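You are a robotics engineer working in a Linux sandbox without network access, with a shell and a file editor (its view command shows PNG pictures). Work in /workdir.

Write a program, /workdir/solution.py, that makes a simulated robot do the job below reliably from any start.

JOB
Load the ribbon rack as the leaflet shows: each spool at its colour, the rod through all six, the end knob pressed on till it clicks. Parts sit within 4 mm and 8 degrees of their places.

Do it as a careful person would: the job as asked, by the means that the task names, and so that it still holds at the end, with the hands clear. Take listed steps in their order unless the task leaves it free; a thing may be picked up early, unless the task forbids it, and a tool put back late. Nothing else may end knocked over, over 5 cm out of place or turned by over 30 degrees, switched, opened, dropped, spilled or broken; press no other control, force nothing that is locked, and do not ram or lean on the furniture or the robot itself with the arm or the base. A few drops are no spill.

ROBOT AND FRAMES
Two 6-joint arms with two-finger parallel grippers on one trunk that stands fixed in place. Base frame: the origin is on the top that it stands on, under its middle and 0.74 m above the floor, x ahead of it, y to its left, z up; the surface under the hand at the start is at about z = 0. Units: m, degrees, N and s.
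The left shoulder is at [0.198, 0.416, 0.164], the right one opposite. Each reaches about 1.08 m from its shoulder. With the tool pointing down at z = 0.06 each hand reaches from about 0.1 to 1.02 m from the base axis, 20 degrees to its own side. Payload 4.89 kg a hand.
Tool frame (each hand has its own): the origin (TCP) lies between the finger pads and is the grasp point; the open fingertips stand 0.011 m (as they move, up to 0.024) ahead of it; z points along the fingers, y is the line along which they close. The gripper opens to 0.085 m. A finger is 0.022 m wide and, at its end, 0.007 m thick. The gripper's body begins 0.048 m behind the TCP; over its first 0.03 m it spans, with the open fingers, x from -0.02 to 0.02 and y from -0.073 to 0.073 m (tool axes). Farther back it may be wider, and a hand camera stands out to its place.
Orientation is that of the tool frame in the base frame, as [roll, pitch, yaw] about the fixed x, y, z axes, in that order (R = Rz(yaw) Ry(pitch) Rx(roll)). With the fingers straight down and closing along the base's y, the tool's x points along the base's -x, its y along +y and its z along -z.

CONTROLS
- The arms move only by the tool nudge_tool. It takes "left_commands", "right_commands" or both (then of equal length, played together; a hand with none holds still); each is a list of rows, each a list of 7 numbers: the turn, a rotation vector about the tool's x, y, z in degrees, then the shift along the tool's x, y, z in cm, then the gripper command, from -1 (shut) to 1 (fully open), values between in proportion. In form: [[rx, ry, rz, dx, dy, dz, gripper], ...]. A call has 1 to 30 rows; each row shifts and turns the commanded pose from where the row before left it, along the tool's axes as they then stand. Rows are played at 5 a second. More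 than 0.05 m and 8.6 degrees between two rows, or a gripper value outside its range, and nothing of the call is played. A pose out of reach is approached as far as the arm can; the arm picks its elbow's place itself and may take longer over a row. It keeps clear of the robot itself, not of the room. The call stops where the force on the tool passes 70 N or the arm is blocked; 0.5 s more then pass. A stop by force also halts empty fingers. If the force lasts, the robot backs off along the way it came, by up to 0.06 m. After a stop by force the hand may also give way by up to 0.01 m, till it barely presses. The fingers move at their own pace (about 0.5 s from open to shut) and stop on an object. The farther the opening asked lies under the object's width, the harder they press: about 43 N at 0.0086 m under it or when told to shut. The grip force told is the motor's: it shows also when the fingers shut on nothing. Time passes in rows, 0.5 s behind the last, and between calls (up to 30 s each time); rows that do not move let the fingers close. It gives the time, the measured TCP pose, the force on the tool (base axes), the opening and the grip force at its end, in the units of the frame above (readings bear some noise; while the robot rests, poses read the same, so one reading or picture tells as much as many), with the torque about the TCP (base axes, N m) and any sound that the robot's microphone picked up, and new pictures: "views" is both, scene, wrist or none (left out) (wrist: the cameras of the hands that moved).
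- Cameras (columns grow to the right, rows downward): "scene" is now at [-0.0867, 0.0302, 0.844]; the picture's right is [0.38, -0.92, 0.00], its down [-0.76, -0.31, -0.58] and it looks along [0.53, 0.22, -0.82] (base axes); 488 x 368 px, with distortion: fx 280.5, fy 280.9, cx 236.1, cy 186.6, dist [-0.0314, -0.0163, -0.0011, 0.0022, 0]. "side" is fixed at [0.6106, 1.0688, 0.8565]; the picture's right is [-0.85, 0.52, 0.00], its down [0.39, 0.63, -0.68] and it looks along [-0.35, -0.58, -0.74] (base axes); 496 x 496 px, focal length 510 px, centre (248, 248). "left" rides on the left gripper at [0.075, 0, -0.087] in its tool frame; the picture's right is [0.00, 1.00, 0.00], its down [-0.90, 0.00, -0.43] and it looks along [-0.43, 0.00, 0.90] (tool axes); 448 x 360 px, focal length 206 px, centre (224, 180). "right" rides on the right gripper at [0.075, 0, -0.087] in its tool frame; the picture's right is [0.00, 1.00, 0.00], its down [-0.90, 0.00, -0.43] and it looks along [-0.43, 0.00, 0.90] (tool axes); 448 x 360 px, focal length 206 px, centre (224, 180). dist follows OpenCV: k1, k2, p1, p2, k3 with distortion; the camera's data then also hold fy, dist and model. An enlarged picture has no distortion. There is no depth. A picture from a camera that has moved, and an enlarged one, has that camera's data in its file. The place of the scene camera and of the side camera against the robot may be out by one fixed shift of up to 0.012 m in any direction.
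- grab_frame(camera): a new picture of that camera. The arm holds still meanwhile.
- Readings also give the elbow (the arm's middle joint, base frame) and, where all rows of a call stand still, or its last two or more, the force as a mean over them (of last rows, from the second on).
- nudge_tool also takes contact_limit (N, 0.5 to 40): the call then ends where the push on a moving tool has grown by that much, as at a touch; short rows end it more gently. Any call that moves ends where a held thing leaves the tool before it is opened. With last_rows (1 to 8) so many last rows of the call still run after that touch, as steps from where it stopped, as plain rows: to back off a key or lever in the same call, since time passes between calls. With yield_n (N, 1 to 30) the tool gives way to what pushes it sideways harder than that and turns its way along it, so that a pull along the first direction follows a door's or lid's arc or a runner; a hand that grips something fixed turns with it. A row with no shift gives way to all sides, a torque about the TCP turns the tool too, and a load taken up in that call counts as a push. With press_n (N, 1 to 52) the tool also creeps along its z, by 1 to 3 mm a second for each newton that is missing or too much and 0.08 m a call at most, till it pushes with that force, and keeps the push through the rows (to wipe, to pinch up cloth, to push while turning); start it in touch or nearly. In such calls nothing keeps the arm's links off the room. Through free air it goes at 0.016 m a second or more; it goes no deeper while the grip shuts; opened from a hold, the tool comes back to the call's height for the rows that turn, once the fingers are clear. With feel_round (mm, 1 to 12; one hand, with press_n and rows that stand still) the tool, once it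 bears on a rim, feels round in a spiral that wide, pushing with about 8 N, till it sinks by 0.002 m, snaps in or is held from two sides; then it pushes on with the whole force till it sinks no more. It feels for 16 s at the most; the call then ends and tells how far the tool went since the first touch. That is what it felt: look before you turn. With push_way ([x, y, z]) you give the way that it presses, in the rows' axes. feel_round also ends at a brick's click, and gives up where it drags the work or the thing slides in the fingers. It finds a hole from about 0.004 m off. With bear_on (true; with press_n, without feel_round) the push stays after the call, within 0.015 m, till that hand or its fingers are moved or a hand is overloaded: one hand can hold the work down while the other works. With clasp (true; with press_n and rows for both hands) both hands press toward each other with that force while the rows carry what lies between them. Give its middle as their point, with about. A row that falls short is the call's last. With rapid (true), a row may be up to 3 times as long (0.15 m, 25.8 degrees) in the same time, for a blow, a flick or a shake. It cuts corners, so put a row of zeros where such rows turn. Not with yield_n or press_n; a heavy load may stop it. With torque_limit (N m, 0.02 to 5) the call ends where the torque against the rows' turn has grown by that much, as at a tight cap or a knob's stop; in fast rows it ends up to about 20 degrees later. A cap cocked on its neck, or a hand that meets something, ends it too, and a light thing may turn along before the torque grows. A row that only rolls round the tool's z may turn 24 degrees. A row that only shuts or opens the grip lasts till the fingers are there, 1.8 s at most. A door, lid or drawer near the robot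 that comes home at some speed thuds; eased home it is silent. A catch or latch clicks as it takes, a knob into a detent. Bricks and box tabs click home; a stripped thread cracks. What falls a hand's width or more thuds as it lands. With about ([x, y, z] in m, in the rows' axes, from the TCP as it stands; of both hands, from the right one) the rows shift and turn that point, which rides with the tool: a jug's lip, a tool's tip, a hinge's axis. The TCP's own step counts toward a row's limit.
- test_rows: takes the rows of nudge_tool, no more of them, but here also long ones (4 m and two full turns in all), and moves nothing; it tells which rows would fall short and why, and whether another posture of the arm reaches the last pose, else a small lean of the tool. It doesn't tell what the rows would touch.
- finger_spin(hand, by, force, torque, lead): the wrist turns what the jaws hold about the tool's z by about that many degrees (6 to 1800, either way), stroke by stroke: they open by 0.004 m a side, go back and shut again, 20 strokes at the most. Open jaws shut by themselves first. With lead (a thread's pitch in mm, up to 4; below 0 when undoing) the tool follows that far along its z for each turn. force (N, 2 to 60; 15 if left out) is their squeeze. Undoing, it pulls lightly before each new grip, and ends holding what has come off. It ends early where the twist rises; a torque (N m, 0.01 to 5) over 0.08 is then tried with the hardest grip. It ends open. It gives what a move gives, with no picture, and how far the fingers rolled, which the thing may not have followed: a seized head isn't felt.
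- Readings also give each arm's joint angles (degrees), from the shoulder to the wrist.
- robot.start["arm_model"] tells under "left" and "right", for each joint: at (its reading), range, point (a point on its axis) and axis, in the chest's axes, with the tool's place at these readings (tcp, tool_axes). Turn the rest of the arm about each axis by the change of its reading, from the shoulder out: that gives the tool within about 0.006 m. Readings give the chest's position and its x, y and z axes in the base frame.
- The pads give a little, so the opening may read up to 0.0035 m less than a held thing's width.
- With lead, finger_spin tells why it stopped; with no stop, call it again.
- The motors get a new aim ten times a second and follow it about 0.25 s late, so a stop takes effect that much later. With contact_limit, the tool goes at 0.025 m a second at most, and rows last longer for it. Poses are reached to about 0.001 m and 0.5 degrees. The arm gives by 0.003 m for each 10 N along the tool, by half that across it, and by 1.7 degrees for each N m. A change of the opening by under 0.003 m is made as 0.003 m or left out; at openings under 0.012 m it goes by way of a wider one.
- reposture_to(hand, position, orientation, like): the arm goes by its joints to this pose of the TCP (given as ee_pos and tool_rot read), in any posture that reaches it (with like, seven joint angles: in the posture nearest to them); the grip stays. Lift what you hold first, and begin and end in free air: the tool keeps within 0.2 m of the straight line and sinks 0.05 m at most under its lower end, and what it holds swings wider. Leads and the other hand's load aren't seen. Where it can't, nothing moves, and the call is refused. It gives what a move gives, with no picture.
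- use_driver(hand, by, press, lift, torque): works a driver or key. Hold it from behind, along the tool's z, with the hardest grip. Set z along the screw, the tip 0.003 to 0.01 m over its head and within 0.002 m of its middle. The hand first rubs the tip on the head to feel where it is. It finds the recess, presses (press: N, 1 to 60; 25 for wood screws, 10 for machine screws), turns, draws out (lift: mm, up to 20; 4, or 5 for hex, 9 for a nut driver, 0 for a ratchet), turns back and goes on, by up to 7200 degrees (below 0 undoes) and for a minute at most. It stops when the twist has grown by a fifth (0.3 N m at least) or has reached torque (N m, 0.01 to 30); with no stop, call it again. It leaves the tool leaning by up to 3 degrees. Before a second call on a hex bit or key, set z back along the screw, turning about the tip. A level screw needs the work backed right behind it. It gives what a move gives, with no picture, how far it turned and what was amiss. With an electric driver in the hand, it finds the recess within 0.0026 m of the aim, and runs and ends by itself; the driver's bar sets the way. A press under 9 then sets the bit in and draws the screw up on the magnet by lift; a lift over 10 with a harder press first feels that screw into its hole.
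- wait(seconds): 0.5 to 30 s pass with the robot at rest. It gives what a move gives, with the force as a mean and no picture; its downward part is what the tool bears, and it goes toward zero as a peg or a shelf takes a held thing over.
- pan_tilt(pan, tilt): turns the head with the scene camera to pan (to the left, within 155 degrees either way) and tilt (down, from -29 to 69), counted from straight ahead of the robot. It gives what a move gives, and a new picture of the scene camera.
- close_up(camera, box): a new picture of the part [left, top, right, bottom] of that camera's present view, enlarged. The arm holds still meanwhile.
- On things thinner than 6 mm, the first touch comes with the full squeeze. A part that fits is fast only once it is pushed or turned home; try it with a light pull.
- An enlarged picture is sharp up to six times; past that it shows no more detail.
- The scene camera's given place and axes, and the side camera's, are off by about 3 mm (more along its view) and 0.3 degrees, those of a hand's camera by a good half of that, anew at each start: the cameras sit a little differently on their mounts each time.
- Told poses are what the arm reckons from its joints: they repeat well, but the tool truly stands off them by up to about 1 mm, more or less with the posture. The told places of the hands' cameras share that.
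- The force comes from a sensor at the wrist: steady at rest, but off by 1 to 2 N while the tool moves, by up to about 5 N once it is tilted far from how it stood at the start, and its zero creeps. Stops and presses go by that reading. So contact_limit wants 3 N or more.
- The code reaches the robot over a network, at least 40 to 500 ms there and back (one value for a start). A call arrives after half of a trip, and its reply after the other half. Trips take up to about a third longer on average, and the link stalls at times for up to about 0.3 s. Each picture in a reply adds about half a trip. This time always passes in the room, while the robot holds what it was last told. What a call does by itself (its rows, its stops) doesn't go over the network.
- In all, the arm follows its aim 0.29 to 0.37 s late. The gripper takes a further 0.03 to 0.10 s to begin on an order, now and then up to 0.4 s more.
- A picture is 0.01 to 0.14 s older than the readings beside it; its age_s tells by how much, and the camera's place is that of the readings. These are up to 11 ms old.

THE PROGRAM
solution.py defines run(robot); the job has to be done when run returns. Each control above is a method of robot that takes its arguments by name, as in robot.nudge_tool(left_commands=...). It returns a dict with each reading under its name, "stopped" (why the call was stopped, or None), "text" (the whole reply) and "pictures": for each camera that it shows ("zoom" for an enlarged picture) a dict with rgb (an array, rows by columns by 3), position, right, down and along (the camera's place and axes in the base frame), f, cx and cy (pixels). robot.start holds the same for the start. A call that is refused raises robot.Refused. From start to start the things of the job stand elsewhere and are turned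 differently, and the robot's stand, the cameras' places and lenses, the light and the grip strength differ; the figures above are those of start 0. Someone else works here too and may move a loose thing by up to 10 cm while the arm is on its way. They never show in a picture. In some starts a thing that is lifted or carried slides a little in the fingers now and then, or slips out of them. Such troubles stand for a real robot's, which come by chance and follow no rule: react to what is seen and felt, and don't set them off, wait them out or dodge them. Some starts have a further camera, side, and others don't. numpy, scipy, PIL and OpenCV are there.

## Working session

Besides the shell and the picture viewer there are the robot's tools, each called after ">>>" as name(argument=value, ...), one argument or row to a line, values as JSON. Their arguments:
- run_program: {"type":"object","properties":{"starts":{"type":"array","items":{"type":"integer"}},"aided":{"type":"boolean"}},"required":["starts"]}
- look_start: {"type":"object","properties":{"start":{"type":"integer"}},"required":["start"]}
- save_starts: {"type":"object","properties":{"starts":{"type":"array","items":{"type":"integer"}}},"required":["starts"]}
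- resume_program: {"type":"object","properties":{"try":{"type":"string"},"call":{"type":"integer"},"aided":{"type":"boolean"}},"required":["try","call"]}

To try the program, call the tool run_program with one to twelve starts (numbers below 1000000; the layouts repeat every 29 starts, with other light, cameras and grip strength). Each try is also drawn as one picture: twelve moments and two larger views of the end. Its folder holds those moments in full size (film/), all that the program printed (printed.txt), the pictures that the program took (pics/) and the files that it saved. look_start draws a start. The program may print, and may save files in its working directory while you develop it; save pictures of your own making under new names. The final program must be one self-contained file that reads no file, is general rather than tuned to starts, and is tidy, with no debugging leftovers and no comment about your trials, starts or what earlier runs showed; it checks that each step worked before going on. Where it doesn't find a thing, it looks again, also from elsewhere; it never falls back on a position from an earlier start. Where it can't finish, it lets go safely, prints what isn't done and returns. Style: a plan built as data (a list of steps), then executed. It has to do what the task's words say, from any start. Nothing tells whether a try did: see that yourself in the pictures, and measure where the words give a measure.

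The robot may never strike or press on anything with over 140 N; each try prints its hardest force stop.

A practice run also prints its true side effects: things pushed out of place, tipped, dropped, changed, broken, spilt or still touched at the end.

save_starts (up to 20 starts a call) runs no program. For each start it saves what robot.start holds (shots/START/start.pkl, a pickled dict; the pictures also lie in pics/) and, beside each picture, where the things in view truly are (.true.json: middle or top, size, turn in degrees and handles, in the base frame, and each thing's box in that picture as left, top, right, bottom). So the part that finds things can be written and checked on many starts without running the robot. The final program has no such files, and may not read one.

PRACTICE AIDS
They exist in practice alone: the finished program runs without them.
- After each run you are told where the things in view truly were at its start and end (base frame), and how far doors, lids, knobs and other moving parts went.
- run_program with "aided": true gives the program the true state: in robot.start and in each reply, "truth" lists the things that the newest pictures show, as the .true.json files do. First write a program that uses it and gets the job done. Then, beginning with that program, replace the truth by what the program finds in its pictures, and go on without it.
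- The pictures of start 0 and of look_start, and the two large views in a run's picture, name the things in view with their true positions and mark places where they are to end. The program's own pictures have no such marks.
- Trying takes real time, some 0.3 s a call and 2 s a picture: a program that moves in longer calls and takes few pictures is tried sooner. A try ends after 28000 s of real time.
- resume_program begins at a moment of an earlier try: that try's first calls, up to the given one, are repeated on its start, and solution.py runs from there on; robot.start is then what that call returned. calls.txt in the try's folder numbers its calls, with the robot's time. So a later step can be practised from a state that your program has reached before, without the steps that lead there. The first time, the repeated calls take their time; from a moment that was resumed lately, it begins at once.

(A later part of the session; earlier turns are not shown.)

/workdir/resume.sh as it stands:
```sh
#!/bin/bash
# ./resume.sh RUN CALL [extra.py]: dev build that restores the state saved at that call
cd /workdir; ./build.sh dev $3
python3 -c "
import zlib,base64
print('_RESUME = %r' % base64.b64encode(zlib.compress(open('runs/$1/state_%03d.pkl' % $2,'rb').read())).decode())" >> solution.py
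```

```bash
cd /workdir && cat src/g_planner.py
```

```text
# ---------------------------------------------------------------- choosing grips and places

def leaning_grip(half, width, lean, spare):
    """The tool's pose in the frame of a round part that is taken aslant from behind its z.

    The fingers' leading corners lie on the part's axis, `spare` short of its far face.
    """
    return shift(z=half - spare) @ turn(y=lean) @ shift(math.copysign(FINGER_HALF, lean), 0, -fingertip(width))


KNOB_GRIP = leaning_grip(KNOB_HALF, WIDTH["knob"], 55, 3.5 * MM)


def grip_from_above(point, along, width, depth):
    """The tool's pose with its x along a level direction and its fingertips `depth` under a point."""
    return frame(point + (fingertip(width) - depth) * UP, -UP, along)


def with_part_at(goal, held):
    """The tool's pose that brings a round part, held at this pose, to the goal, with the fingers pointing down."""
    return frame(place(goal), axis(goal), -UP) @ inverse(frame(place(held), axis(held), UP))


class Planner:
    """Rates the ways to do a thing by the room that they leave and the strain on the arm."""

    HOVER = 0.085
    ROD_GRIP, ROD_FIRST_DEPTH = 176 * MM, 115 * MM

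    def __init__(self, body, table):
        self.body, self.table = body, table

    def cost(self, hand, poses, openings, without, load=None, rises=(0, HOVER), others=None, least=2.5 * MM):
        """For each pose, what it costs to come down to it from above; infinite where there is no room."""
        poses = np.array(poses).reshape(-1, 4, 4)
        things, ground = self.table.things(without), self.table.ground()
        cost, room = np.zeros(len(poses)), np.full(len(poses), 0.04)
        for opening in openings:
            tool = carried(poses, np.vstack([PALM_BALLS, finger_balls(opening)]))
            room[room_around(tool, ground) < 1.5 * MM] = -1
        for rise in rises:
            left = np.flatnonzero(room > least)
            lifted = raised(poses[left], rise)
            room[left] = np.minimum(room[left], self.body.room(hand, lifted, things, max(openings), load, others))
            cost[left] = np.maximum(cost[left], self.body.strain(hand, lifted))
        left = np.flatnonzero(room > least)
        wrists = self.body.arms[hand].balls(self.body.arms[hand].joints(poses[left]))[2]
        room[left] = np.minimum(room[left], room_around(wrists, ground) if len(left) else 0)
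        return np.where(room > least, cost + 3 * np.exp(-room.clip(0) / 0.007), np.inf)

    def effort(self, hand, poses):
        """A small cost for the way from where the hand stands."""
        arm = self.body.arms[hand]
        way = np.abs(arm.joints(np.array(poses)) - arm.joints(self.body.aim[hand])).max(-1)
        return np.nan_to_num(way, nan=360.0) / 500

    @staticmethod
    def cheapest(options, what):
        """The rest of the option whose first entry, its cost, is lowest."""
        options = [option for option in options if np.isfinite(option[0])]
        if not options:
            raise NoRoom(f"no hand has room to {what}")
        return min(options, key=lambda option: option[0])[1:]

    # Views.

    def views(self, hand, points, reach, yaws=range(0, 360, 20), leans=(0, 20, -20), others=None):
        """(cost, pose) of tool poses from which the camera sees the points past the fingers."""
        ways = list(itertools.product(yaws, leans))
        poses = [downward(*middle_of(points), *way) @ shift(*-(CAMERA_PLACE + reach * CLEAR_SIGHT)) for way in ways]
        cost = self.cost(hand, poses, [self.body.opening(hand)], (), self.body.load[hand], (0,), others, 0.015)
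        sights = np.array([apply(inverse(pose), points) for pose in poses]) - CAMERA_PLACE
        slopes = sights[..., :2] / sights[..., 2:]
        hidden = np.abs(slopes - slopes.clip(*CLEAR_SLOPES)).max((1, 2))
        return list(zip(cost + 5 * hidden + [abs(lean) / 60 for _, lean in ways], poses))

    def view(self, points, reach, hands=HANDS, dislike=lambda camera: 0, **options):
        """The hand and the pose for a view; `dislike` adds a cost for the camera's place."""
        return self.cheapest([(cost + self.effort(hand, pose) + dislike(apply(pose, CAMERA_PLACE)), hand, pose)
                              for hand in hands for cost, pose in self.views(hand, points, reach, **options)], "look")

    # Spools.

    def over_slot(self, colour, rack):
        """The tool's pose with the spool in its seat and the camera toward the rack's middle."""
        return grip_from_above(place(rack @ seat(colour)), -np.sign(SLOT_X[colour]) * rack[:3, 0],
                               WIDTH[colour], 0.012)

    def slot_cost(self, hand, colour, rack):
        return self.cost(hand, self.over_slot(colour, rack), [0.066], ("rack", *COLOURS))[0]

    def rim_grips(self, hand, colour, poses):
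        """(cost, pose) of the better grip on each spool that stands on its rim."""
        grips = [[frame(place(pose), -UP + axis(pose) * axis(pose)[2], sign * axis(pose))
                  @ shift(z=0.012 - fingertip(WIDTH[colour])) for sign in (-1, 1)] for pose in poses]
        costs = self.cost(hand, grips, [OPENING[colour]], [colour]).reshape(-1, 2)
        costs += self.effort(hand, grips) / 2
        return [(cost.min(), pair[cost.argmin()]) for cost, pair in zip(costs, grips)]

    def seatings(self, colour):
        """(cost, hand, grip) of the ways to take the spool straight to its slot; none unless it stands on its rim."""
        spool, rack = self.table.pose(colour), self.table.pose("rack")
        options = [(cost + self.slot_cost(hand, colour, rack), hand, grip) for hand in HANDS
                   for cost, grip in self.rim_grips(hand, colour, [spool]) if abs(axis(spool)[2]) < 0.3]
        return [option for option in options if np.isfinite(option[0])]

    def leaning_grips(self, hand, name, lean, ends=(0, 180)):
        """(cost, pose) of the best grip with this lean on a spool or the knob, from behind it or from either end."""
        half, pose = KNOB_HALF if name == "knob" else SPOOL_HALF, self.table.pose(name)
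        ways = list(itertools.product(ends, range(0, 360, 12), (3.5 * MM, 6.5 * MM)))
        grips = np.array([pose @ turn(x=end) @ turn(z=spin) @ leaning_grip(half, WIDTH[name], lean, spare)
                          for end, spin, spare in ways])
        cost = self.cost(hand, grips, [WIDTH[name], OPENING[name]], [name]) + self.effort(hand, grips)
        cost += [60 * spare for _, _, spare in ways]
        return cost.min(), grips[cost.argmin()]

    def standing_up(self, name):
        """The hand, its grip on a spool or the knob, and the tool's pose with that set on its rim at a free spot."""
        spots, part = self.table.free_spots([name], 10), self.table.pose(name)
        ways = [(spot + WIDTH[name] / 2 * UP, room, yaw) for spot, room in spots for yaw in range(0, 360, 30)]
        if not ways:
            raise Trouble("there is no free spot on the board")
        onward = self.onward_costs(name, [level(*centre, yaw) @ turn(y=90) for centre, _, yaw in ways])
        spot_cost = np.array([2 * math.exp(-room / 0.05) + math.dist(centre, place(part)) for centre, room, _ in ways])
        options = []
        for hand, lean in itertools.product(HANDS, (55, 45, 35, 65, 25, -25, -35, -45)):
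            cost, grip = self.leaning_grips(hand, name, lean)
            if np.isfinite(cost):
                held = place(inverse(grip) @ part)
                downs = np.array([downward(*centre, yaw, lean - math.copysign(90, lean)) @ shift(*-held)
                                  for centre, _, yaw in ways])
                joints = self.body.arms[hand].joints
                costs = (self.cost(hand, downs, [OPENING[name]], [name]) + spot_cost
                         + np.minimum(onward[hand], onward[OTHER[hand]] + 0.5)
                         + np.nan_to_num(np.abs(joints(downs) - joints(grip)).max(-1)) / 300)
                options.append((cost + costs.min() + abs(lean - 50) / 150, hand, grip, downs[costs.argmin()]))
        return self.cheapest(options, f"stand the {title(name)} on its rim")

    def onward_costs(self, name, stands):
        """For each hand, the costs of fitting a part that stands on its rim at each of these poses."""
        if name in COLOURS:
            return {hand: np.array([cost for cost, _ in self.rim_grips(hand, name, stands)])
                    + self.slot_cost(hand, name, self.table.pose("rack")) for hand in HANDS}
        grips = [[stand @ turn(x=end) @ KNOB_GRIP for end in (0, 180)] for stand in stands]
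        costs = self.cost("left", grips, [OPENING[name]], [name]).reshape(-1, 2).max(1)
        return {"left": costs, "right": costs + np.inf}

    # The rod and the knob.

    def rod_grip(self, rod, sign):
        point = place(rod @ shift(z=-self.ROD_GRIP))
        return grip_from_above(point, sign * axis(rod), WIDTH["rod"], min(8 * MM, point[2] - BOARD_TOP - 2.5 * MM))

    @staticmethod
    def head_grip(rod):
        return grip_from_above(place(rod @ ROD_HEAD @ shift(z=-4 * MM)), axis(rod), WIDTH["knob"], 0.01)

    def threading(self, rack, sign):
        """The right hand's poses with the rod before the purple plate and part way in."""
        return [self.rod_grip(rack @ on_rod_axis(PLATE_OUTER - depth), sign) for depth in (-0.02, self.ROD_FIRST_DEPTH)]

    @staticmethod
    def backstop(rack, x):
        """The tool's pose with the edge of its shut fingers on the rod's axis at x, facing the rack."""
        side = math.copysign(1, x)
        return grip_from_above(apply(rack, [x + side * FINGER_HALF, 0, HOLE_Z]), -side * rack[:3, 0], 0, 0.013)

    @staticmethod
    def brace(rack):
        """The left hand's pose with the edges of its open fingers on the red plate."""
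        return grip_from_above(apply(rack, [-PLATE_OUTER - FINGER_HALF, 0, HOLE_Z]), rack[:3, 0], OPENING["rod"], 0.012)

    def knob_grips(self):
        """(cost, hand, grip) of the ways to take the knob straight to the rod."""
        options = [(cost + abs(lean - 55) / 30, "left", grip) for lean in (55, 48, 62)
                   for cost, grip in [self.leaning_grips("left", "knob", lean, ends=[0])]]
        return [option for option in options if np.isfinite(option[0])]

    # The rack.

    @staticmethod
    def rack_grip(x, yaw, lean):
        """The tool's pose in the rack's frame with the fingers on the rails at x."""
        height = DOT_Z + 2.5 * MM + FINGER_HALF * abs(math.sin(math.radians(lean)))
        return downward(x, 0, height, yaw, lean) @ shift(z=-fingertip(WIDTH["rack"]))

    def working_cost(self, racks):
        """How hard the loading, the threading and the pressing are with the rack at each of these poses."""
        parts = ("rack", "rod", "knob", *COLOURS)

        def worst(hand, poses_of, opening, load=None):
            poses = [poses_of(rack) for rack in racks]
            return self.cost(hand, poses, [opening], parts, load).reshape(len(racks), -1).max(1)

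        rod = balls_of("rod", inverse(self.rod_grip(ROD_HOME, 1)) @ ROD_HOME)[::6]
        costs = [np.min([worst(hand, lambda rack: [self.over_slot(colour, rack) for colour in half], 0.066)
                         for hand in HANDS], 0) for half in (("red", "yellow"), ("green", "purple"))]
        costs += [worst("right", lambda rack: self.threading(rack, 1), OPENING["rod"], rod),
                  worst("right", lambda rack: [self.backstop(rack, x) for x in (0.12, 0.26)], 0),
                  worst("left", lambda rack: [self.brace(rack), self.backstop(rack, -0.145)], OPENING["rod"]),
                  worst("left", lambda rack: [with_part_at(rack @ KNOB_HOME @ shift(z=z), inverse(KNOB_GRIP))
                                              for z in (0.015, -0.04)], OPENING["knob"])]
        return np.sum(costs, 0)

    def rack_cost(self, racks):
        """The working cost, and more where a rack crowds another part or overhangs the board."""
        skin = carried(np.array(racks), balls_of("rack", np.eye(4))[::3])
        rest = [solid for name in ("rest", "rod") if name in self.table.loose
                for solid in solids_of(name, self.table.pose(name))]
        room = np.minimum(room_around(skin, self.table.things(("rack", "rest", "rod", *self.table.fitted)), 0.1),
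                          room_around(skin, rest, 0.1) + 0.01)
        inset = apply(inverse(self.table.board), skin[..., :3])[..., 0].min(1) + BOARD_DEPTH / 2
        cost = np.where((room > 0.012) & (inset > -0.01), 5 * np.exp(-room / 0.02) + np.exp(-inset / 0.02), np.inf)
        left = np.flatnonzero(np.isfinite(cost))
        if len(left):
            cost[left] += self.working_cost([racks[i] for i in left])
        return cost

    def rack_move(self):
        """None if the rack stands well; otherwise the hand, its grip and its pose at a better place."""
        now = self.table.pose("rack")
        xs, ys = np.arange(-0.21, 0.0, 0.015), np.arange(-0.03, 0.16, 0.015)
        ways = list(itertools.product(xs, ys, (0, -12, 12, -24, 24)))
        racks = [self.table.board @ level(x, y, BOARD_TOP, askew - 90) for x, y, askew in ways]
        costs = self.rack_cost(racks) + [abs(askew) / 50 for _, _, askew in ways]
        costs += [distance(rack, now) for rack in racks]
        if angle_between(now[:3, 0], [0, -1, 0]) < 28 and self.rack_cost([now])[0] < costs.min() + 0.8:
            return None
        options, best = [], np.argsort(costs)[:20]
        for hand, x, yaw, lean in itertools.product(HANDS, (0, -0.032, 0.032), (0, 180), (0, -14, 14)):
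            grip = self.rack_grip(x, yaw, lean)
            poses = np.array([now, *(racks[i] for i in best)]) @ grip
            at_grip, *at_goals = self.cost(hand, poses, [OPENING["rack"]], ["rack"])
            joints = self.body.arms[hand].joints(poses)
            totals = (at_grip + costs[best] + at_goals + np.nan_to_num(np.abs(joints[1:] - joints[0]).max(-1)) / 200
                      + abs(x) * 15 + abs(lean) / 25)
            options += [(total, hand, poses[0], goal) for total, goal in zip(totals, poses[1:])]
        return self.cheapest(options, "turn the rack")
```

```bash
cd /workdir && cat src/h_hands.py && sed -n 100,140p src/i_job.py
```

```text
# ---------------------------------------------------------------- moving about, looking, taking and setting down

def around(pose, margin):
    """The x range and y range around a pose."""
    return tuple((middle - margin, middle + margin) for middle in place(pose)[:2])


def key_points(name, pose):
    """Points that a picture of the part has to hold."""
    if name == "rack":
        return apply(pose, [(SLOT_X[colour], DOT_Y, DOT_Z) for colour in COLOURS])
    return np.vstack([solid.skin(0.03) for solid in solids_of(name, pose)])


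def above(point):
    """A cost for a camera's place that grows with its distance from the upright through the point."""
    return lambda camera: 20 * math.dist(camera[:2], point[:2])


class Worker:
    """The robot at its table: what every step of the job is made of."""

    ARM_GAP, TOUCH = 0.04, 5.0

    def __init__(self, robot):
        self.body, self.table = Body(robot), Table()
        self.eyes, self.planner = Eyes(self.body), Planner(self.body, self.table)
        self.taken_at, self.way_out = {}, {}

    # Moving about.

    def travel(self, hand, goal, then=(), other_stays=False):
        """Take the hand to the goal, with the other arm clear of it there and at the poses that follow."""
        body, other = self.body, OTHER[hand]
        needed = body.outline(hand, np.array([goal, *then])).reshape(-1, 4)
        if not other_stays and room_between(needed, body.standing(other)) < self.ARM_GAP:
            self.park(other, needed)
        legs = body.route(hand, goal, self.table.solids(), body.standing(other))
        if legs is None and not other_stays:
            self.park(other, np.vstack([needed, body.standing(hand)]))
            legs = body.route(hand, goal, self.table.solids(), body.standing(other))
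        if legs is None:
            raise Trouble(f"the {hand} hand finds no free way")
        body.follow(hand, legs)

    def park(self, hand, needed):
        """Take the arm up and away from the balls that mark the room needed."""
        body, arm = self.body, self.body.arms[hand]
        now, solids = arm.joints(body.aim[hand]), self.table.solids()
        joints = np.array([(pan, lift, elbow, lift + elbow, 90, np.clip(now[5], -120, 120))
                           for pan in range(-105, 31, 15) for lift, elbow in ((0, 88), (-25, 105), (-15, 70))], float)
        poses = arm.poses(joints)
        gaps = np.array([room_between(balls, needed) for balls in body.outline(hand, poses)])
        merits = np.minimum(gaps, 0.2) - np.abs(joints - now).max(1) / 1500
        for i in np.argsort(-merits)[:8]:
            legs = body.route(hand, poses[i], solids, body.standing(OTHER[hand])) if gaps[i] > 0.01 else None
            if legs is not None:
                return body.follow(hand, legs)
        raise Trouble(f"the {hand} arm cannot get out of the way")

    def rise(self, hand, height):
        self.body.slide(hand, raised(self.body.aim[hand], height), 0.02)

    def approach(self, hand, goal):
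        """Go straight to the goal, where nothing should be touched."""
        if self.body.feel(hand, goal, self.TOUCH):
            raise Trouble(f"the {hand} hand touched something on its way in")
        self.body.expect_free(hand, None)

    def settle(self, hand, goal, tolerance=0.4 * MM, point=(0, 0, 0)):
        """Trim the aim until this point of the tool frame reads as standing where the goal has it."""
        for _ in range(3):
            miss = apply(goal, point) - apply(self.body.pose(hand), point)
            if np.linalg.norm(miss) < tolerance:
                return
            self.approach(hand, moved(self.body.aim[hand], 0.7 * miss))

    def way_to(self, hand, goal, direction):
        """How far the hand still is from the goal along a direction."""
        return (place(goal) - place(self.body.pose(hand))) @ direction

    # Looking.

    def face(self, points, reach, other_stays=False, **options):
        """Bring a camera to where it sees the points. Returns its hand."""
        body, middle = self.body, middle_of(points)
        if other_stays:
            options["others"] = body.standing(OTHER[options["hands"][0]])
        hand, pose = self.planner.view(points, reach, **options)
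        width = min(0.15, np.linalg.norm(points - middle, axis=1).max())
        sight = line((*middle, width), (*apply(pose, CAMERA_PLACE), 0.03), 6)
        if not other_stays and room_between(sight, body.standing(OTHER[hand])) < 0:
            self.park(OTHER[hand], np.vstack([sight, body.outline(hand, pose[None])[0]]))
        self.travel(hand, pose, other_stays=other_stays)
        return hand

    def look(self, points, reach, **options):
        """An enlarged picture of the points from a place chosen for it."""
        return self.eyes.close(self.face(points, reach, **options), points)

    def locate(self, name, pictures, area):
        table = self.table
        if name == "rack":
            return find_rack(pictures, area)
        if name == "rod":
            return find_rod(pictures, area)
        has_head = name == "knob" and ("rod" in table.loose or "rod" in table.fitted)
        heads = [place(table.pose("rod") @ ROD_HEAD)] if has_head else []
        return find_round(name, pictures, area, table.floor, heads, table.loose.get(name))

    def measure(self, hand, name):
        """Look at a loose part from where the hand stands. Returns how far it lies from where it was thought."""
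        before = self.table.pose(name)
        middle = before @ shift(z=-ROD_LENGTH / 2) if name == "rod" else before
        pose = self.locate(name, [self.eyes.close(hand, key_points(name, before))], around(middle, 0.012))
        if pose is None:
            pose = self.locate(name, [self.eyes.wide(hand)], around(middle, 0.12))
        if pose is None:
            raise Trouble(f"the {title(name)} is not where it was")
        if name in COLOURS or name == "knob":
            sign = math.copysign(1, axis(pose) @ axis(before)) if name in COLOURS else 1
            spin = before[:3, 0] if abs(axis(pose) @ before[:3, 0]) < 0.9 else None
            pose = frame(place(pose), sign * axis(pose), spin)
        self.table.loose[name] = pose
        return np.linalg.norm(key_points(name, pose) - key_points(name, before), axis=1).max()

    def inspect(self, name, reach=0.22, **options):
        """Bring a camera over a loose part and measure it."""
        for _ in range(3):
            hand = self.face(key_points(name, self.table.pose(name)), reach, **options)
            if self.measure(hand, name) < 0.012:
                return
        raise Trouble(f"the {title(name)} does not stay in place")

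    def refit_rack(self, pictures, dots=3):
        """Measure the rack in pictures that show at least so many of its dots. Returns how far it had moved."""
        before = self.table.pose("rack")
        freedom = (5 * MM, 5 * MM, 0.5 * MM * (len(pictures) > 1), 0, 0, 3)
        pose, found, _ = fit(pictures, shapes_of("rack"), raised(before, BOARD_TOP - before[2, 3]), freedom, 6 * MM)
        if np.sum(np.greater(found, 0.6)) < dots:
            raise Trouble("the rack is not where it was")
        self.table.loose["rack"] = pose
        return np.linalg.norm(key_points("rack", pose) - key_points("rack", before), axis=1).max()

    def refit_held(self, hand, picture):
        """Measure how a spool or the knob lies in the fingers."""
        tool, (name, held) = self.body.pose(hand), self.body.held[hand]
        pose, found, _ = fit([picture], shapes_of(name), tool @ held, (3 * MM, 0.5 * MM, 2 * MM, 0, 4, 0.5),
                             WIDTH[name] / 5, tool[:3, :3])
        if max(found) < (0.4 if name == "knob" else 0.6):
            raise Trouble(f"the {title(name)} does not lie in the fingers as it was taken")
        self.body.hold(hand, name, inverse(tool) @ pose)

    # Taking and setting down.

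    def take(self, hand, name, grip, look=True):
        """Grip a part at the planned pose. Returns False if the part has been moved and a new plan is due."""
        body, grip = self.body, inverse(self.table.pose(name)) @ grip
        body.set_opening(hand, OPENING[name])
        planned = self.table.pose(name) @ grip
        self.travel(hand, raised(planned, Planner.HOVER), [planned])
        if look and self.measure(hand, name) > 6 * MM:
            return False
        goal = self.table.pose(name) @ grip
        self.approach(hand, raised(goal, 0.06))
        self.approach(hand, goal)
        self.settle(hand, goal, 0.8 * MM)
        self.shut(hand, name)
        self.taken_at[hand] = body.aim[hand]
        body.hold(hand, name, inverse(body.pose(hand)) @ self.table.loose.pop(name))
        return True

    def shut(self, hand, name):
        reached = self.body.set_opening(hand, 0.0)
        if not -3.5 * MM < reached - WIDTH[name] < 2 * MM:
            raise Trouble(f"the {hand} fingers shut to {reached / MM:.0f} mm, not to {WIDTH[name] / MM:.0f} mm")

    def release(self, hand, opening):
        """Open the fingers. Returns the pose of what they held."""
        pose = self.body.pose(hand) @ self.body.held[hand][1]
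        self.body.forget(hand)
        self.body.set_opening(hand, opening)
        return pose

    def set_down(self, hand, goal, slack=0.012):
        """Lower the held part until it bears, within `slack` of the goal's height, let go of it and rise."""
        body, (name, _) = self.body, self.body.held[hand]
        self.travel(hand, raised(goal, 0.025), [goal, raised(goal, Planner.HOVER)])
        if not body.feel(hand, raised(goal, 8 * MM), 4.0):
            body.feel(hand, raised(goal, -8 * MM), 4.0, 2 * MM)
        if self.way_to(hand, goal, -UP) > slack:
            raise Trouble(f"something lies where the {title(name)} was to stand")
        self.table.loose[name] = self.release(hand, OPENING[name])
        body.slide(hand, raised(body.aim[hand], 0.015), 5 * MM)
        self.rise(hand, Planner.HOVER - 0.015)

    def let_go(self):
        """Back each hand out of the work, raise it and put back what it still holds."""
        body = self.body
        body.call("wait", seconds=1.0)
        with contextlib.suppress(Trouble):
            body.check_grips()
        for hand in HANDS:
            if not body.held[hand] and body.asked[hand] == 0 and body.opening(hand) > 2 * MM:
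                body.set_opening(hand, min(body.opening(hand) + 0.016, FULL_OPENING))
            if hand in self.way_out and body.feel(hand, self.way_out.pop(hand), 20.0) and body.held[hand]:
                self.release(hand, OPENING[body.held[hand][0]])
            body.feel(hand, raised(body.aim[hand], np.clip(0.2 - body.aim[hand][2, 3], 0, 0.07)), 15.0)
        for hand in HANDS:
            with contextlib.suppress(Trouble):
                if body.held[hand]:
                    self.set_down(hand, self.taken_at[hand], np.inf)
            if body.held[hand]:
                body.feel(hand, raised(body.aim[hand], -body.aim[hand][2, 3]), 4.0)
                self.release(hand, OPENING[body.held[hand][0]])
                self.rise(hand, Planner.HOVER)

    def withdraw(self):
        """Take both hands high and away from the board."""
        body = self.body
        middle = (0.4, 0.0, 0.0) if self.table.board is None else place(self.table.board)
        for hand in HANDS:
            self.park(hand, np.vstack([body.standing(OTHER[hand]), (*middle, 0.15)]))
            if not body.held[hand]:
                body.set_opening(hand, FULL_OPENING)
            x, y, _ = place(rod @ shift(z=-ROD_LENGTH / 2))
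            table.loose["rest"] = frame((x, y, BOARD_TOP), UP, np.cross(axis(rod), UP))
        table.surveyed = True

    def review_slots(self):
        """See from above which spools sit in their slots."""
        table = self.table
        rack = table.pose("rack")
        points = np.vstack([key_points("rack", rack)] + [key_points(name, rack @ seat(name)) for name in COLOURS])
        picture = self.look(points, 0.27, dislike=above(apply(rack, [0, -0.03, 0])))
        self.refit_rack([picture])
        rack = table.pose("rack")
        for colour in COLOURS:
            pose, found, _ = fit([picture], shapes_of(colour, 1), rack @ seat(colour),
                                 (2 * MM, 2 * MM, MM, 0, 3, 3), 5 * MM, rack[:3, :3])
            if found[0] > 0.4 and distance(pose, rack @ seat(colour)) < 4.5 * MM:
                table.fitted[colour] = seat(colour)
                table.loose.pop(colour, None)
            elif "rod" not in table.fitted:
                table.fitted.pop(colour, None)

    def review_rod(self, other_stays=False):
        """See with the right hand's camera whether the rod is in the rack, and how far."""
        table = self.table
        rack, out = table.pose("rack"), min(table.rod_out(), 0.15)
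        head = rack @ ROD_HOME @ shift(z=-out) @ ROD_HEAD
        picture = self.look(np.vstack([key_points("knob", head @ shift(z=-0.02)), key_points("rack", rack)[2:]]), 0.24,
                            hands=["right"], other_stays=other_stays,
                            dislike=above(apply(rack, [PLATE_OUTER + 0.02, -0.03, 0])))
        self.refit_rack([picture])
        rack = table.pose("rack")
        guesses = [rack @ ROD_HOME @ shift(z=-z) for z in np.arange(0, out + 0.03, 0.01)]
        rod = find_on_axis("rod", [picture], guesses, rack)
        if rod is None:
            table.fitted.pop("rod", None)
        else:
            table.fitted["rod"] = inverse(rack) @ rod
            table.loose.pop("rod", None)

    # The rack and the spools.
```

```bash
cd /workdir && cat src/c_body.py && diff src_v2/i_job.py src/i_job.py | head -150
```

```text
class Body:
    """Both arms as the robot reports them: what they have room for, and their moves."""

    ROW_STEP, ROW_SWING, ROW_JOINT = 0.04, 8.0, 10.0
    TRAVEL_ROOM, LINK_MARGIN = 0.012, 8 * MM

    def __init__(self, robot):
        self.robot = robot
        self.reading = robot.start
        self.arms = {hand: Arm(hand, robot.start) for hand in HANDS}
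        self.aim = {hand: self.pose(hand) for hand in HANDS}
        self.asked = {hand: FULL_OPENING for hand in HANDS}
        self.held = {hand: None for hand in HANDS}
        self.load = {hand: None for hand in HANDS}
        self.clicked = False

    # What the robot tells.

    def pose(self, hand):
        pose = shift(*self.reading[hand + "_ee_pos"])
        pose[:3, :3] = Rotation.from_euler("xyz", self.reading[hand + "_tool_rot"], degrees=True).as_matrix()
        return pose

    def opening(self, hand):
        return self.reading[hand + "_grip_width"]

    def force(self, hand):
        return np.array(self.reading[hand + "_ft_force"])

    def call(self, control, **arguments):
        try:
            reply = getattr(self.robot, control)(**arguments)
        except self.robot.Refused as refusal:
            raise Trouble(f"{control} was refused: {refusal}") from None
        if "left_ee_pos" in reply:
            self.reading = reply
        self.clicked |= bool(re.search(r"heard:.*(snap|click)", reply["text"]))
        return reply

    def hold(self, hand, name, pose):
        """Note that the hand holds a part at this pose in its tool frame."""
        self.held[hand], self.load[hand] = (name, pose), balls_of(name, pose)

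    def forget(self, hand):
        self.held[hand] = self.load[hand] = None

    def check_grips(self):
        for hand in HANDS:
            name, _ = self.held[hand] or (None, None)
            if name and self.opening(hand) < 4 * MM:
                self.forget(hand)
                raise Trouble(f"the {title(name)} has slipped out of the fingers")

    # Room.

    def outline(self, hand, poses, opening=FULL_OPENING):
        """The balls of the whole arm and hand at each pose."""
        links = self.arms[hand].balls(self.arms[hand].joints(poses))
        return np.concatenate([*links, carried(poses, np.vstack([PALM_BALLS, finger_balls(opening)]))], 1)

    def standing(self, hand):
        """The balls of the arm and its load as they stand now."""
        poses = self.aim[hand][None]
        parts = [self.outline(hand, poses, self.opening(hand))[0], self.arms[hand].column]
        if self.load[hand] is not None:
            parts.append(carried(poses, self.load[hand])[0])
        return np.vstack(parts)

    def room(self, hand, poses, solids, opening=FULL_OPENING, load=None, others=None):
        """The least clearance of arm, hand and load at each pose; negative where it cannot be taken.

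        `others` are the balls of the other arm; left out, only its fixed column counts.
        Forearm and wrist feel no touch, so they keep a margin from the solids.
        """
        arm, poses = self.arms[hand], np.reshape(poses, (-1, 4, 4))
        joints = arm.joints(poses)
        reached = np.flatnonzero(arm.slack(joints) > 0)
        room = np.full(len(poses), -1.0)
        others = self.arms[OTHER[hand]].column if others is None else others
        tool = np.vstack([PALM_BALLS, finger_balls(opening)] + ([] if load is None else [load]))
        for chunk in np.array_split(reached, math.ceil(len(reached) / 150)) if len(reached) else ():
            upper, fore, wrist = arm.balls(joints[chunk])
            held = carried(poses[chunk], tool)
            end = np.concatenate([wrist, held], 1)
            moving = np.concatenate([upper, fore, end], 1)
            padded = np.concatenate([fore, wrist], 1) + [0, 0, 0, self.LINK_MARGIN]
            room[chunk] = np.min([room_around(np.concatenate([upper, padded, held], 1), solids),
                                  room_between(moving, others), room_between(end, arm.column),
                                  room_between(end, upper), room_between(held, fore)], 0)
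        return room

    def strain(self, hand, poses):
        """A cost that grows as the arm nears a joint's end or has to reach far."""
        arm = self.arms[hand]
        joints = arm.joints(poses)
        cost = np.exp(-arm.slack(joints) / 8) + np.exp((40 - joints[..., 2]) / 25) * 0.5
        return np.nan_to_num(cost, nan=9.0)

    # Routes through free air.

    def route(self, hand, goal, solids, others=None):
        """Legs of closely spaced poses that lead to the goal with room to spare, or None."""
        arm, start = self.arms[hand], self.aim[hand]

        def room(poses):
            return self.room(hand, poses, solids, self.opening(hand), self.load[hand], others)

        def swing(a, b):
            first, last = arm.joints(a), arm.joints(b)
            count = math.ceil(np.nan_to_num(np.abs(last - first).max()) / 1.5) + 2
            return arm.poses(np.linspace(first, last, count)[1:])

        def glide(a, b):
            poses = swing(a, b)
            poses[:, :3, 3] = np.linspace(place(a), place(b), len(poses) + 1)[1:]
            return poses

        def at_height(pose, z):
            return raised(pose, z - pose[2, 3])

        def ways():
            yield from ([way(start, goal)] for way in (glide, swing))
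            tops = max(start[2, 3], goal[2, 3]) + np.array([0, 0.03, 0.07, 0.15, 0.3])
            for top, way in itertools.product(tops, (glide, swing)):
                a, b = at_height(start, top), at_height(goal, top)
                yield [straight(start, a), way(a, b), straight(b, goal)]
            random = np.random.default_rng(0)
            for spread in np.linspace(8, 45, 150):
                a, b = (raised(pose, random.uniform(0, 0.15)) for pose in (start, goal))
                via = arm.poses((arm.joints(a) + arm.joints(b)) / 2 + random.normal(0, spread, 6))
                if np.isfinite(via).all() and room(via)[0] > self.TRAVEL_ROOM:
                    yield [straight(start, a), swing(a, via), swing(via, b), straight(b, goal)]

        here, there = room([start, goal])
        if there <= 0:
            return None
        needed = min(self.TRAVEL_ROOM, here, there) - MM
        for legs in ways():
            poses = np.concatenate([start[None], *legs])
            smooth = np.abs(np.diff(arm.joints(poses), axis=0)).max() < self.ROW_JOINT
            if smooth and room(poses[::4]).min() > needed and room(poses).min() > needed:
                return legs
        return None

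    def follow(self, hand, legs):
        """Play a route, with a short rest at each corner. Rows add up, so the aim is then set by the reading."""
        arm, waypoints = self.arms[hand], []
        start = last = self.aim[hand]
        for leg in legs:
            if len(leg) == 1 and distance(last, leg[0]) < 0.1 * MM and np.allclose(last, leg[0], atol=1e-3):
                continue
            for pose, following in zip(leg, leg[1:]):
                if (distance(last, following) > self.ROW_STEP
                        or np.linalg.norm(rotation_between(last, following)) > self.ROW_SWING
                        or np.abs(arm.joints(following) - arm.joints(last)).max() > self.ROW_JOINT):
                    waypoints.append(pose)
                    last = pose
            last = leg[-1]
            waypoints += [last, last]
        if waypoints:
            self.expect_free(hand, self.play({hand: waypoints[:-1]}), 5 * MM + 0.015 * distance(start, last))
            pose = self.pose(hand)
            self.aim[hand] = pose @ turn(*rotation_between(pose, last) * 0.6)

    # Moves.

    def play(self, waypoints, **options):
        """Send each hand through its waypoints, one a row. Returns why the robot stopped, or None."""
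        count = max(len(poses) for poses in waypoints.values())
        for first in range(0, count, 30):
            rows = {}
            for hand, poses in waypoints.items():
                rows[hand + "_commands"] = [self._row(hand, poses[min(i, len(poses) - 1)])
                                            for i in range(first, min(count, first + 30))]
            try:
                stopped = self.call("nudge_tool", **rows, **options)["stopped"]
            except Trouble:
                self.aim.update({hand: self.pose(hand) for hand in waypoints})
                raise
            if stopped:
                self.aim.update({hand: self.pose(hand) for hand in waypoints})
            self.check_grips()
            if stopped:
                return stopped
        return None

    def _row(self, hand, pose):
        last, self.aim[hand] = self.aim[hand], pose
        step = last[:3, :3].T @ (place(pose) - place(last))
        grip = 2 * self.asked[hand] / FULL_OPENING - 1
        return [float(v) for v in (*rotation_between(last, pose), *step * 100, grip)]

    def expect_free(self, hand, stopped, slack=5 * MM):
        """Raise unless the hand has come to its aim unhindered."""
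        if stopped:
            raise Trouble(f"the {hand} hand was stopped on its way: {stopped}")
        pose = self.pose(hand)
        if distance(pose, self.aim[hand]) > slack or np.linalg.norm(rotation_between(pose, self.aim[hand])) > 2.5:
            self.aim[hand] = pose
            raise Trouble(f"the {hand} hand fell short of its aim")

    def slide(self, hand, goal, step=0.025):
        """A straight move through free air."""
        self.expect_free(hand, self.play({hand: straight(self.aim[hand], goal, step, self.ROW_SWING)}))

    def feel(self, hand, goal, limit, step=5 * MM):
        """A slow straight move that ends at a touch, with the aim left on its line. Returns whether it touched."""
        start = self.aim[hand]
        stopped = self.play({hand: straight(start, goal, step)}, contact_limit=limit)
        if stopped and "force" not in stopped:
            raise Trouble(f"the {hand} hand was stopped on its way: {stopped}")
        if stopped and "line" in stopped:
            path = straight(start, goal, 0.1 * MM)
            self.aim[hand] = path[np.argmin(np.linalg.norm(place(path) - place(self.pose(hand)), axis=1))]
        return bool(stopped)

    def set_opening(self, hand, opening):
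        """Open or shut the fingers and return the opening that they reach."""
        if opening != self.asked[hand]:
            self.asked[hand] = opening
            self.play({hand: [self.aim[hand]]})
        return self.opening(hand)
15c15
<         return lacks + ["the knob is not on"] * ("knob" not in fitted)
---
>         return lacks + ["the knob has not clicked onto the rod"] * ("knob" not in fitted or not self.body.clicked)
72c72
<         options = self.planner.views(hand, dots.mean(0), 0.24, range(0, 360, 15), (0, -25, 25))
---
>         options = self.planner.views(hand, dots, 0.24, range(0, 360, 15), (0, -25, 25))
327,328c327,328
<     def fit_knob(self):
<         """Press the knob onto the rod's tip, with the right fingers behind the rod's head, until it clicks."""
---
>     def start_knob(self):
>         """Slide the knob onto the rod's tip and press it on for as long as it stays put in the fingers."""
334,335c334,338
<         if not any(self.offer_knob(drop) and self.press_knob() for drop in (0, 1.5 * MM, -1.5 * MM)):
<             raise Trouble("the knob does not click")
---
>         body.clicked = False
>         if not any(self.offer_knob(drop) for drop in (0, 1.5 * MM, -1.5 * MM)):
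>             raise Trouble("the knob does not go onto the rod")
>         self.squeeze(3.5 * MM)
>         table.fitted["knob"] = KNOB_HOME
337,339c340,354
<         body.expect_free("left", body.play({hand: straight(body.aim[hand], self.way_out.pop(hand)) for hand in HANDS}))
<         for hand in HANDS:
<             self.rise(hand, Planner.HOVER)
---
>         self.back_away("left")
> 
>     def back_away(self, hand):
>         self.body.slide(hand, self.way_out.pop(hand), 8 * MM)
>         self.rise(hand, Planner.HOVER)
> 
>     def set_behind(self, hand, x, gap):
>         """Set the edge of the shut fingers behind the end of the rod or of the knob, which lies at x in the rack."""
>         rack, body = self.table.pose("rack"), self.body
>         behind = self.planner.backstop(rack, x + math.copysign(0.012, x))
>         body.set_opening(hand, 0.0)
>         self.travel(hand, raised(behind, Planner.HOVER), [behind], other_stays=bool(self.way_out))
>         self.approach(hand, behind)
>         self.way_out[hand] = behind
>         body.feel(hand, self.planner.backstop(rack, x + math.copysign(gap, x)), 4.0, 2 * MM)
342,344c357,360
<         """Set the shut right fingers behind the rod's head."""
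<         body, table = self.body, self.table
<         body.set_opening("right", OPENING["rod"])
---
>         """Set the right fingers behind the rod's head, unless they are there."""
>         if "right" in self.way_out:
>             return
>         self.body.set_opening("right", OPENING["rod"])
346c362
<         if table.rod_out() > 4 * MM:
---
>         if self.table.rod_out() > 4 * MM:
348,354c364
<         rack, end = table.pose("rack"), place(ROD_HOME)[0] + ROD_LENGTH
<         behind = self.planner.backstop(rack, end + 0.012)
<         body.set_opening("right", 0.0)
<         self.travel("right", raised(behind, Planner.HOVER), [behind])
<         self.approach("right", behind)
<         self.way_out["right"] = behind
<         body.feel("right", self.planner.backstop(rack, end + 0.5 * MM), self.TOUCH, 2 * MM)
---
>         self.set_behind("right", place(ROD_HOME)[0] + ROD_LENGTH, 0.5 * MM)
376,377c386,387
<     def press_knob(self):
<         """Move the hands toward each other, ever harder, and then ease off. Returns whether the knob clicked."""
---
>     def squeeze(self, travel):
>         """Move the hands toward each other until the knob clicks, it takes too much force or they close in so far."""
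379,380c389
<         eased, unloaded = dict(body.aim), body.force("left")
<         body.clicked = False
---
>         eased, unloaded, apart = dict(body.aim), body.force("left"), distance(*map(body.pose, HANDS))
382,384c391,395
<             stopped = body.play({hand: [moved(body.aim[hand], step * along)]
<                                  for hand, step in (("left", 1.2 * MM), ("right", -0.8 * MM))})
<             if body.clicked or stopped or (unloaded - body.force("left")) @ along > self.MOST_PRESS:
---
>             if (body.clicked or (unloaded - body.force("left")) @ along > self.MOST_PRESS
>                     or apart - distance(*map(body.pose, HANDS)) > travel):
>                 break
>             if body.play({hand: [moved(body.aim[hand], step * along)]
>                           for hand, step in (("left", 1.2 * MM), ("right", -0.8 * MM))}):
387,389d397
<         if body.clicked:
<             self.table.fitted["knob"] = KNOB_HOME
<         return body.clicked
391,392c399,413
<     def check_knob(self):
<         """See that the knob sits on the rod, against the red plate."""
---
>     def press_knob(self):
>         """Unless the knob has clicked, press it home with the edge of the shut left fingers."""
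>         if not self.body.clicked:
>             self.back_rod()
>             knob = self.review_knob(hands=["left"], other_stays=True)
>             self.set_behind("left", place(knob)[0] - KNOB_HALF, 0.0)
>             self.squeeze(0.012)
>             self.back_away("left")
>         if "right" in self.way_out:
>             self.back_away("right")
>         if not self.body.clicked:
>             raise Trouble("the knob does not click")
> 
>     def review_knob(self, **options):
>         """See that the knob sits on the rod. Returns its pose in the rack's frame."""
396c417
<                             dislike=above(apply(rack, [-PLATE_OUTER - 0.02, -0.03, 0])))
---
>                             dislike=above(apply(rack, [-PLATE_OUTER - 0.02, -0.03, 0])), **options)
399,401c420,428
<         knob = find_on_axis("knob", [picture], [rack @ KNOB_HOME], rack)
<         if knob is None or distance(knob, rack @ KNOB_HOME) > 4 * MM:
<             table.fitted.pop("knob")
---
>         knob = find_on_axis("knob", [picture], [rack @ KNOB_HOME @ shift(z=-z) for z in (0, 6 * MM)], rack)
>         if knob is None:
>             if not self.body.clicked:
>                 table.fitted.pop("knob")
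>             raise Trouble("the knob is not to be seen on the rod")
>         return inverse(rack) @ knob
> 
>     def check_knob(self):
>         if distance(self.review_knob(), KNOB_HOME) > 4 * MM:
```

```bash
cd /workdir && sed -i 's/for lean, spare, side in .*/for lean, spare, side in [(0, s * MM, 0) for s in (9, 11, 12, 13, 14, 15)] + [(l, s * MM, 0) for l in (10, 20, 35) for s in (12, 14)]:/' x_slip.py && ./resume.sh 016_start85 300 x_slip.py && cat x_hang.py && cat devwrap.py && cat pr.py
```

```text
2052 solution.py

_squeeze = Job.squeeze
def _sq(self, travel):
    if travel < 0.01: return
    return _squeeze(self, travel)
Job.squeeze = _sq


# ======== development logging (not part of the final file)
import time as _time, traceback as _tb
_LOG = []
def _log(*a):
    with open("log.txt", "a") as f: print(*a, file=f)
def _pp(p):
    return "None" if p is None else f"{np.round(place(p) * 1000, 1).tolist()} z{np.round(axis(p), 3).tolist()} yaw {yaw_of(p):.1f}"
_N = [0]; _TRUTH = {}
_call = Body.call
def _logged_call(self, control, **k):
    _N[0] += 1
    r = _call(self, control, **k)
    for t in r.get("truth") or []:
        if isinstance(t, dict): _TRUTH[t["name"]] = t
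    hs = [h for h in HANDS if h + "_commands" in k]
    opts = {a: b for a, b in k.items() if not a.endswith("_commands")}
    txt = " ".join(f"{h} x{len(k[h + '_commands'])} at {np.round(place(self.pose(h)) * 1000, 1).tolist()} miss {np.round((place(self.pose(h)) - place(self.aim[h])) * 1000, 1).tolist()} {np.linalg.norm(rotation_between(self.pose(h), self.aim[h])):.2f}deg F {np.round(self.force(h), 1).tolist()} w {self.opening(h) * 1000:.1f}" for h in hs)
    extra = [l for l in r["text"].split("\n") if any(w in l.lower() for w in ("sound", "click", "thud", "heard", "short"))]
    _log(f"  #{_N[0]} t={r.get('clock')} {'' if control == 'nudge_tool' else control} {str(opts).replace('contact_limit', 'cl') if opts else ''} {txt} {('STOP ' + ('touch' if 'changed by as much' in r['stopped'] else r['stopped'])) if r.get('stopped') else ''} {extra or ''}")
    return r
Body.call = _logged_call
_fit = fit
_DEPTH = [0]
def fit(pictures, shapes, guess, *a, **k):
    r = _fit(pictures, shapes, guess, *a, **k)
    if not _DEPTH[0]:
        _log(f"    fit {_pp(r[0])} moved {np.round((place(r[0]) - place(guess)) * 1000, 1).tolist()} found {[round(float(v), 2) for v in r[1]] if len(r[1]) < 9 else round(float(np.mean(r[1])), 2)}" + (f" mount {np.round(place(r[2]) * 1000, 2).tolist()} {np.round(rotation_between(np.eye(4), r[2]), 2).tolist()}" if "mount_freedom" in k else ""))
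    return r
_locate = Worker.locate
def _logged_locate(self, name, pictures, area):
    _DEPTH[0] += 1
    try: r = _locate(self, name, pictures, area)
    finally: _DEPTH[0] -= 1
    t = _TRUTH.get({"rack": "ribbon rack", "rod": "spool rod", "knob": "rod end knob"}.get(name, name + " ribbon spool"))
    e = ""
    if t and r is not None:
        c = r @ {"rack": shift(0, -0.0055, 0.031), "rod": shift(z=-ROD_LENGTH / 2)}.get(name, np.eye(4))
        e = f"ERR {np.round((place(c) - t['centre']) * 1000, 1).tolist()} true yaw {t['yaw']} tilt {t['tilt']}"
    _log(f"    locate {name}: {_pp(r)} {e}")
    return r
Worker.locate = _logged_locate
_tinit = Trouble.__init__
def _logged_trouble(self, *a):
    _log("!! TROUBLE", *a); _tinit(self, *a)
Trouble.__init__ = _logged_trouble
import pickle as _pickle, base64 as _b64, zlib as _zlib
def _save(job, what):
    b = job.body
    st = dict(what=what, table=job.table.__dict__, mount=job.eyes.mount, asked=b.asked, held=b.held, taken_at=job.taken_at, way_out=job.way_out, checked=job.eyes.checked, clicked=b.clicked, aim=b.aim, n=_N[0],
              start={k: v for k, v in _START[0].items() if k not in ("truth", "pictures", "text")},
              pics={h: {k: v for k, v in _START[0]["pictures"][h].items() if k != "rgb"} for h in HANDS})
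    with open(f"state_{_N[0]:03d}.pkl", "wb") as f: _pickle.dump(st, f)
_START = [None]; _RESUME = None
_jinit = Job.__init__
def _job_init(self, robot):
    if _RESUME is None:
        _START[0] = robot.start
        return _jinit(self, robot)
    st = _pickle.loads(_zlib.decompress(_b64.b64decode(_RESUME)))
    class Fake: pass
    fake = Fake(); fake.start = _START[0] = dict(st["start"], pictures={h: dict(p, rgb=np.zeros((360, 448, 3))) for h, p in st["pics"].items()})
    _jinit(self, fake)
    b = self.body; b.robot = robot; b.asked, b.aim = st["asked"], st["aim"]
    self.table.__dict__.update(st["table"]); self.eyes.mount = st["mount"]; _N[0] = st["n"]
    for h, v in st["held"].items():
        if v: b.hold(h, *v)
    self.taken_at, self.way_out, self.eyes.checked = st["taken_at"], st["way_out"], st["checked"]; b.clicked = st.get("clicked", False)
    b.call("wait", seconds=0.5)
    _SKIP[0] = {"press the knob on at the red end": "set the knob on the rod at the red end"}.get(st["what"], st["what"])
Job.__init__ = _job_init
def _wrap_step(what, step):
    def f(job, *a):
        if _SKIP[0] not in (None, what): return
        _SKIP[0] = None
        _log(f"== {what} (call {_N[0]}, cpu {_time.process_time():.0f})"); _JOB[0] = job
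        _save(job, what)
        return step(job, *a)
    return f
_JOB = [None]
_SKIP = [None]
PLAN = [Step(w, _wrap_step(w, s), a) for w, s, a in PLAN]
RETREAT = [Step(w, _wrap_step(w, s), a) for w, s, a in RETREAT]
import re, glob, sys, numpy as np
for run in sorted(r for p in sys.argv[1:] for r in glob.glob(f'runs/{p}*')):
    rows = []; out = []
    for l in open(run + '/log.txt'):
        m = re.search(r'left x1 at (\[.*?\]) miss .*? F (\[.*?\]) w ([\d.]+) right x1 at (\[.*?\]) miss .*? F (\[.*?\]) w', l)
        if m:
            a, fa, b, fb = (np.array(eval(m[i])) for i in (1, 2, 4, 5))
            u = (a - b) / np.linalg.norm(a - b)
            rows.append((np.linalg.norm(a - b), (fa - fb) @ u / 2, 'snap' in l))
        elif rows:
            out.append(' '.join(f"{f:.0f}N/{rows[0][0]-g:.1f}{'*' if s else ''}" for g, f, s in rows[:13])); rows = []
    for o in out: print(run[5:], o)
```

>>> resume_program(
  try="016_start85",
  call=300,
)

```text
start 85: the program crashed; ended at 738 s after 90 calls; force stops 0; side effects: rib knob is still touched; picture: runs/020_start85/film.png
truly, at the start (base frame, m): ribbon rack middle [0.379, -0.237, 0.04], turned -169.0 degrees; red ribbon spool middle [0.331, -0.603, 0.022], turned -128.0 degrees; orange ribbon spool middle [0.379, -0.024, 0.022], turned -90.0 degrees; yellow ribbon spool middle [0.202, -0.502, 0.02], turned 159.0 degrees; green ribbon spool middle [0.209, 0.082, 0.022], turned 169.0 degrees; blue ribbon spool middle [0.398, 0.093, 0.022], turned 18.0 degrees; purple ribbon spool middle [0.295, -0.058, 0.022], turned 72.0 degrees; spool rod middle [0.457, -0.446, 0.03], turned -180.0 degrees; rod end knob middle [0.422, -0.087, 0.02], turned 35.0 degrees; rod rest middle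 [0.456, -0.443, 0.02], turned -90.0 degrees; storage label middle [0.267, 0.225, 0.075], turned -90.0 degrees; ribbon rack leaflet middle [0.629, -0.242, 0.142], turned -90.0 degrees; label feeder middle [0.293, 0.225, 0.038], turned -90.0 degrees; grey work board middle [0.47, -0.243, 0.005], turned -90.0 degrees
truly, at the end (base frame, m): ribbon rack middle [0.327, -0.254, 0.04], turned -78.0 degrees; red ribbon spool middle [0.315, -0.173, 0.051], turned -167.0 degrees; orange ribbon spool middle [0.322, -0.205, 0.051], turned 13.0 degrees; yellow ribbon spool middle [0.329, -0.235, 0.051], turned 12.0 degrees; green ribbon spool middle [0.336, -0.267, 0.051], turned 13.0 degrees; blue ribbon spool middle [0.343, -0.298, 0.051], turned 12.0 degrees; purple ribbon spool middle [0.35, -0.329, 0.051], turned 13.0 degrees; spool rod middle [0.333, -0.256, 0.053], turned -167.0 degrees; rod end knob middle [0.415, -0.083, 0.02], turned 37.0 degrees; grey work board middle [0.47, -0.243, 0.004], turned -90.0 degrees; rod rest middle [0.457, -0.444, 0.02], turned -90.0 degrees; ribbon rack leaflet middle [0.629, -0.242, 0.142], turned -90.0 degrees; label feeder middle [0.293, 0.225, 0.038], turned -90.0 degrees; storage label middle [0.267, 0.225, 0.075], turned -90.0 degrees
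0 0.009000000000000001 0 grip 32.1 0.0216 2/0.2 5/0.4 7/0.6 9/0.7 12/0.8 13/2.2 13/3.4 13/3.9 13/5.5
0 0.011 0 grip 31.5 0.0216 2/0.0 9/0.4 6/0.8 10/1.5 9/2.2 12/3.4 8/4.5 12/5.2
0 0.012 0 grip 31.9 0.022 2/0.0 3/0.0 6/0.1 10/0.1 13/0.1 15/0.2 18/0.2 20/0.2 22/0.2 24/0.3 28/0.3 32/0.3 34/0.4 36/0.4 39/0.4 44/0.5
moved
0 0.014 0 grip 32.4 0.022 3/0.1 8/0.2 8/0.3 12/0.4 15/0.5 16/0.8 19/0.6 22/0.7 25/0.7 26/0.8 28/1.0 31/1.4 34/1.5 35/1.8 38/2.4 41/2.5
Traceback (most recent call last):
  File "solution.py", line 2041, in run
    if not job.take("left", "knob", grips[cost.argmin()]):
           ~~~~~~~~^^^^^^^^^^^^^^^^^^^^^^^^^^^^^^^^^^^^^^
  File "solution.py", line 1417, in take
    self.shut(hand, name)
    ~~~~~~~~~^^^^^^^^^^^^
  File "solution.py", line 1425, in shut
    raise Trouble(f"the {hand} fingers shut to {reached / MM:.0f} mm, not to {WIDTH[name] / MM:.0f} mm")
<run_path>.Trouble: the left fingers shut to 0 mm, not to 22 mm
```

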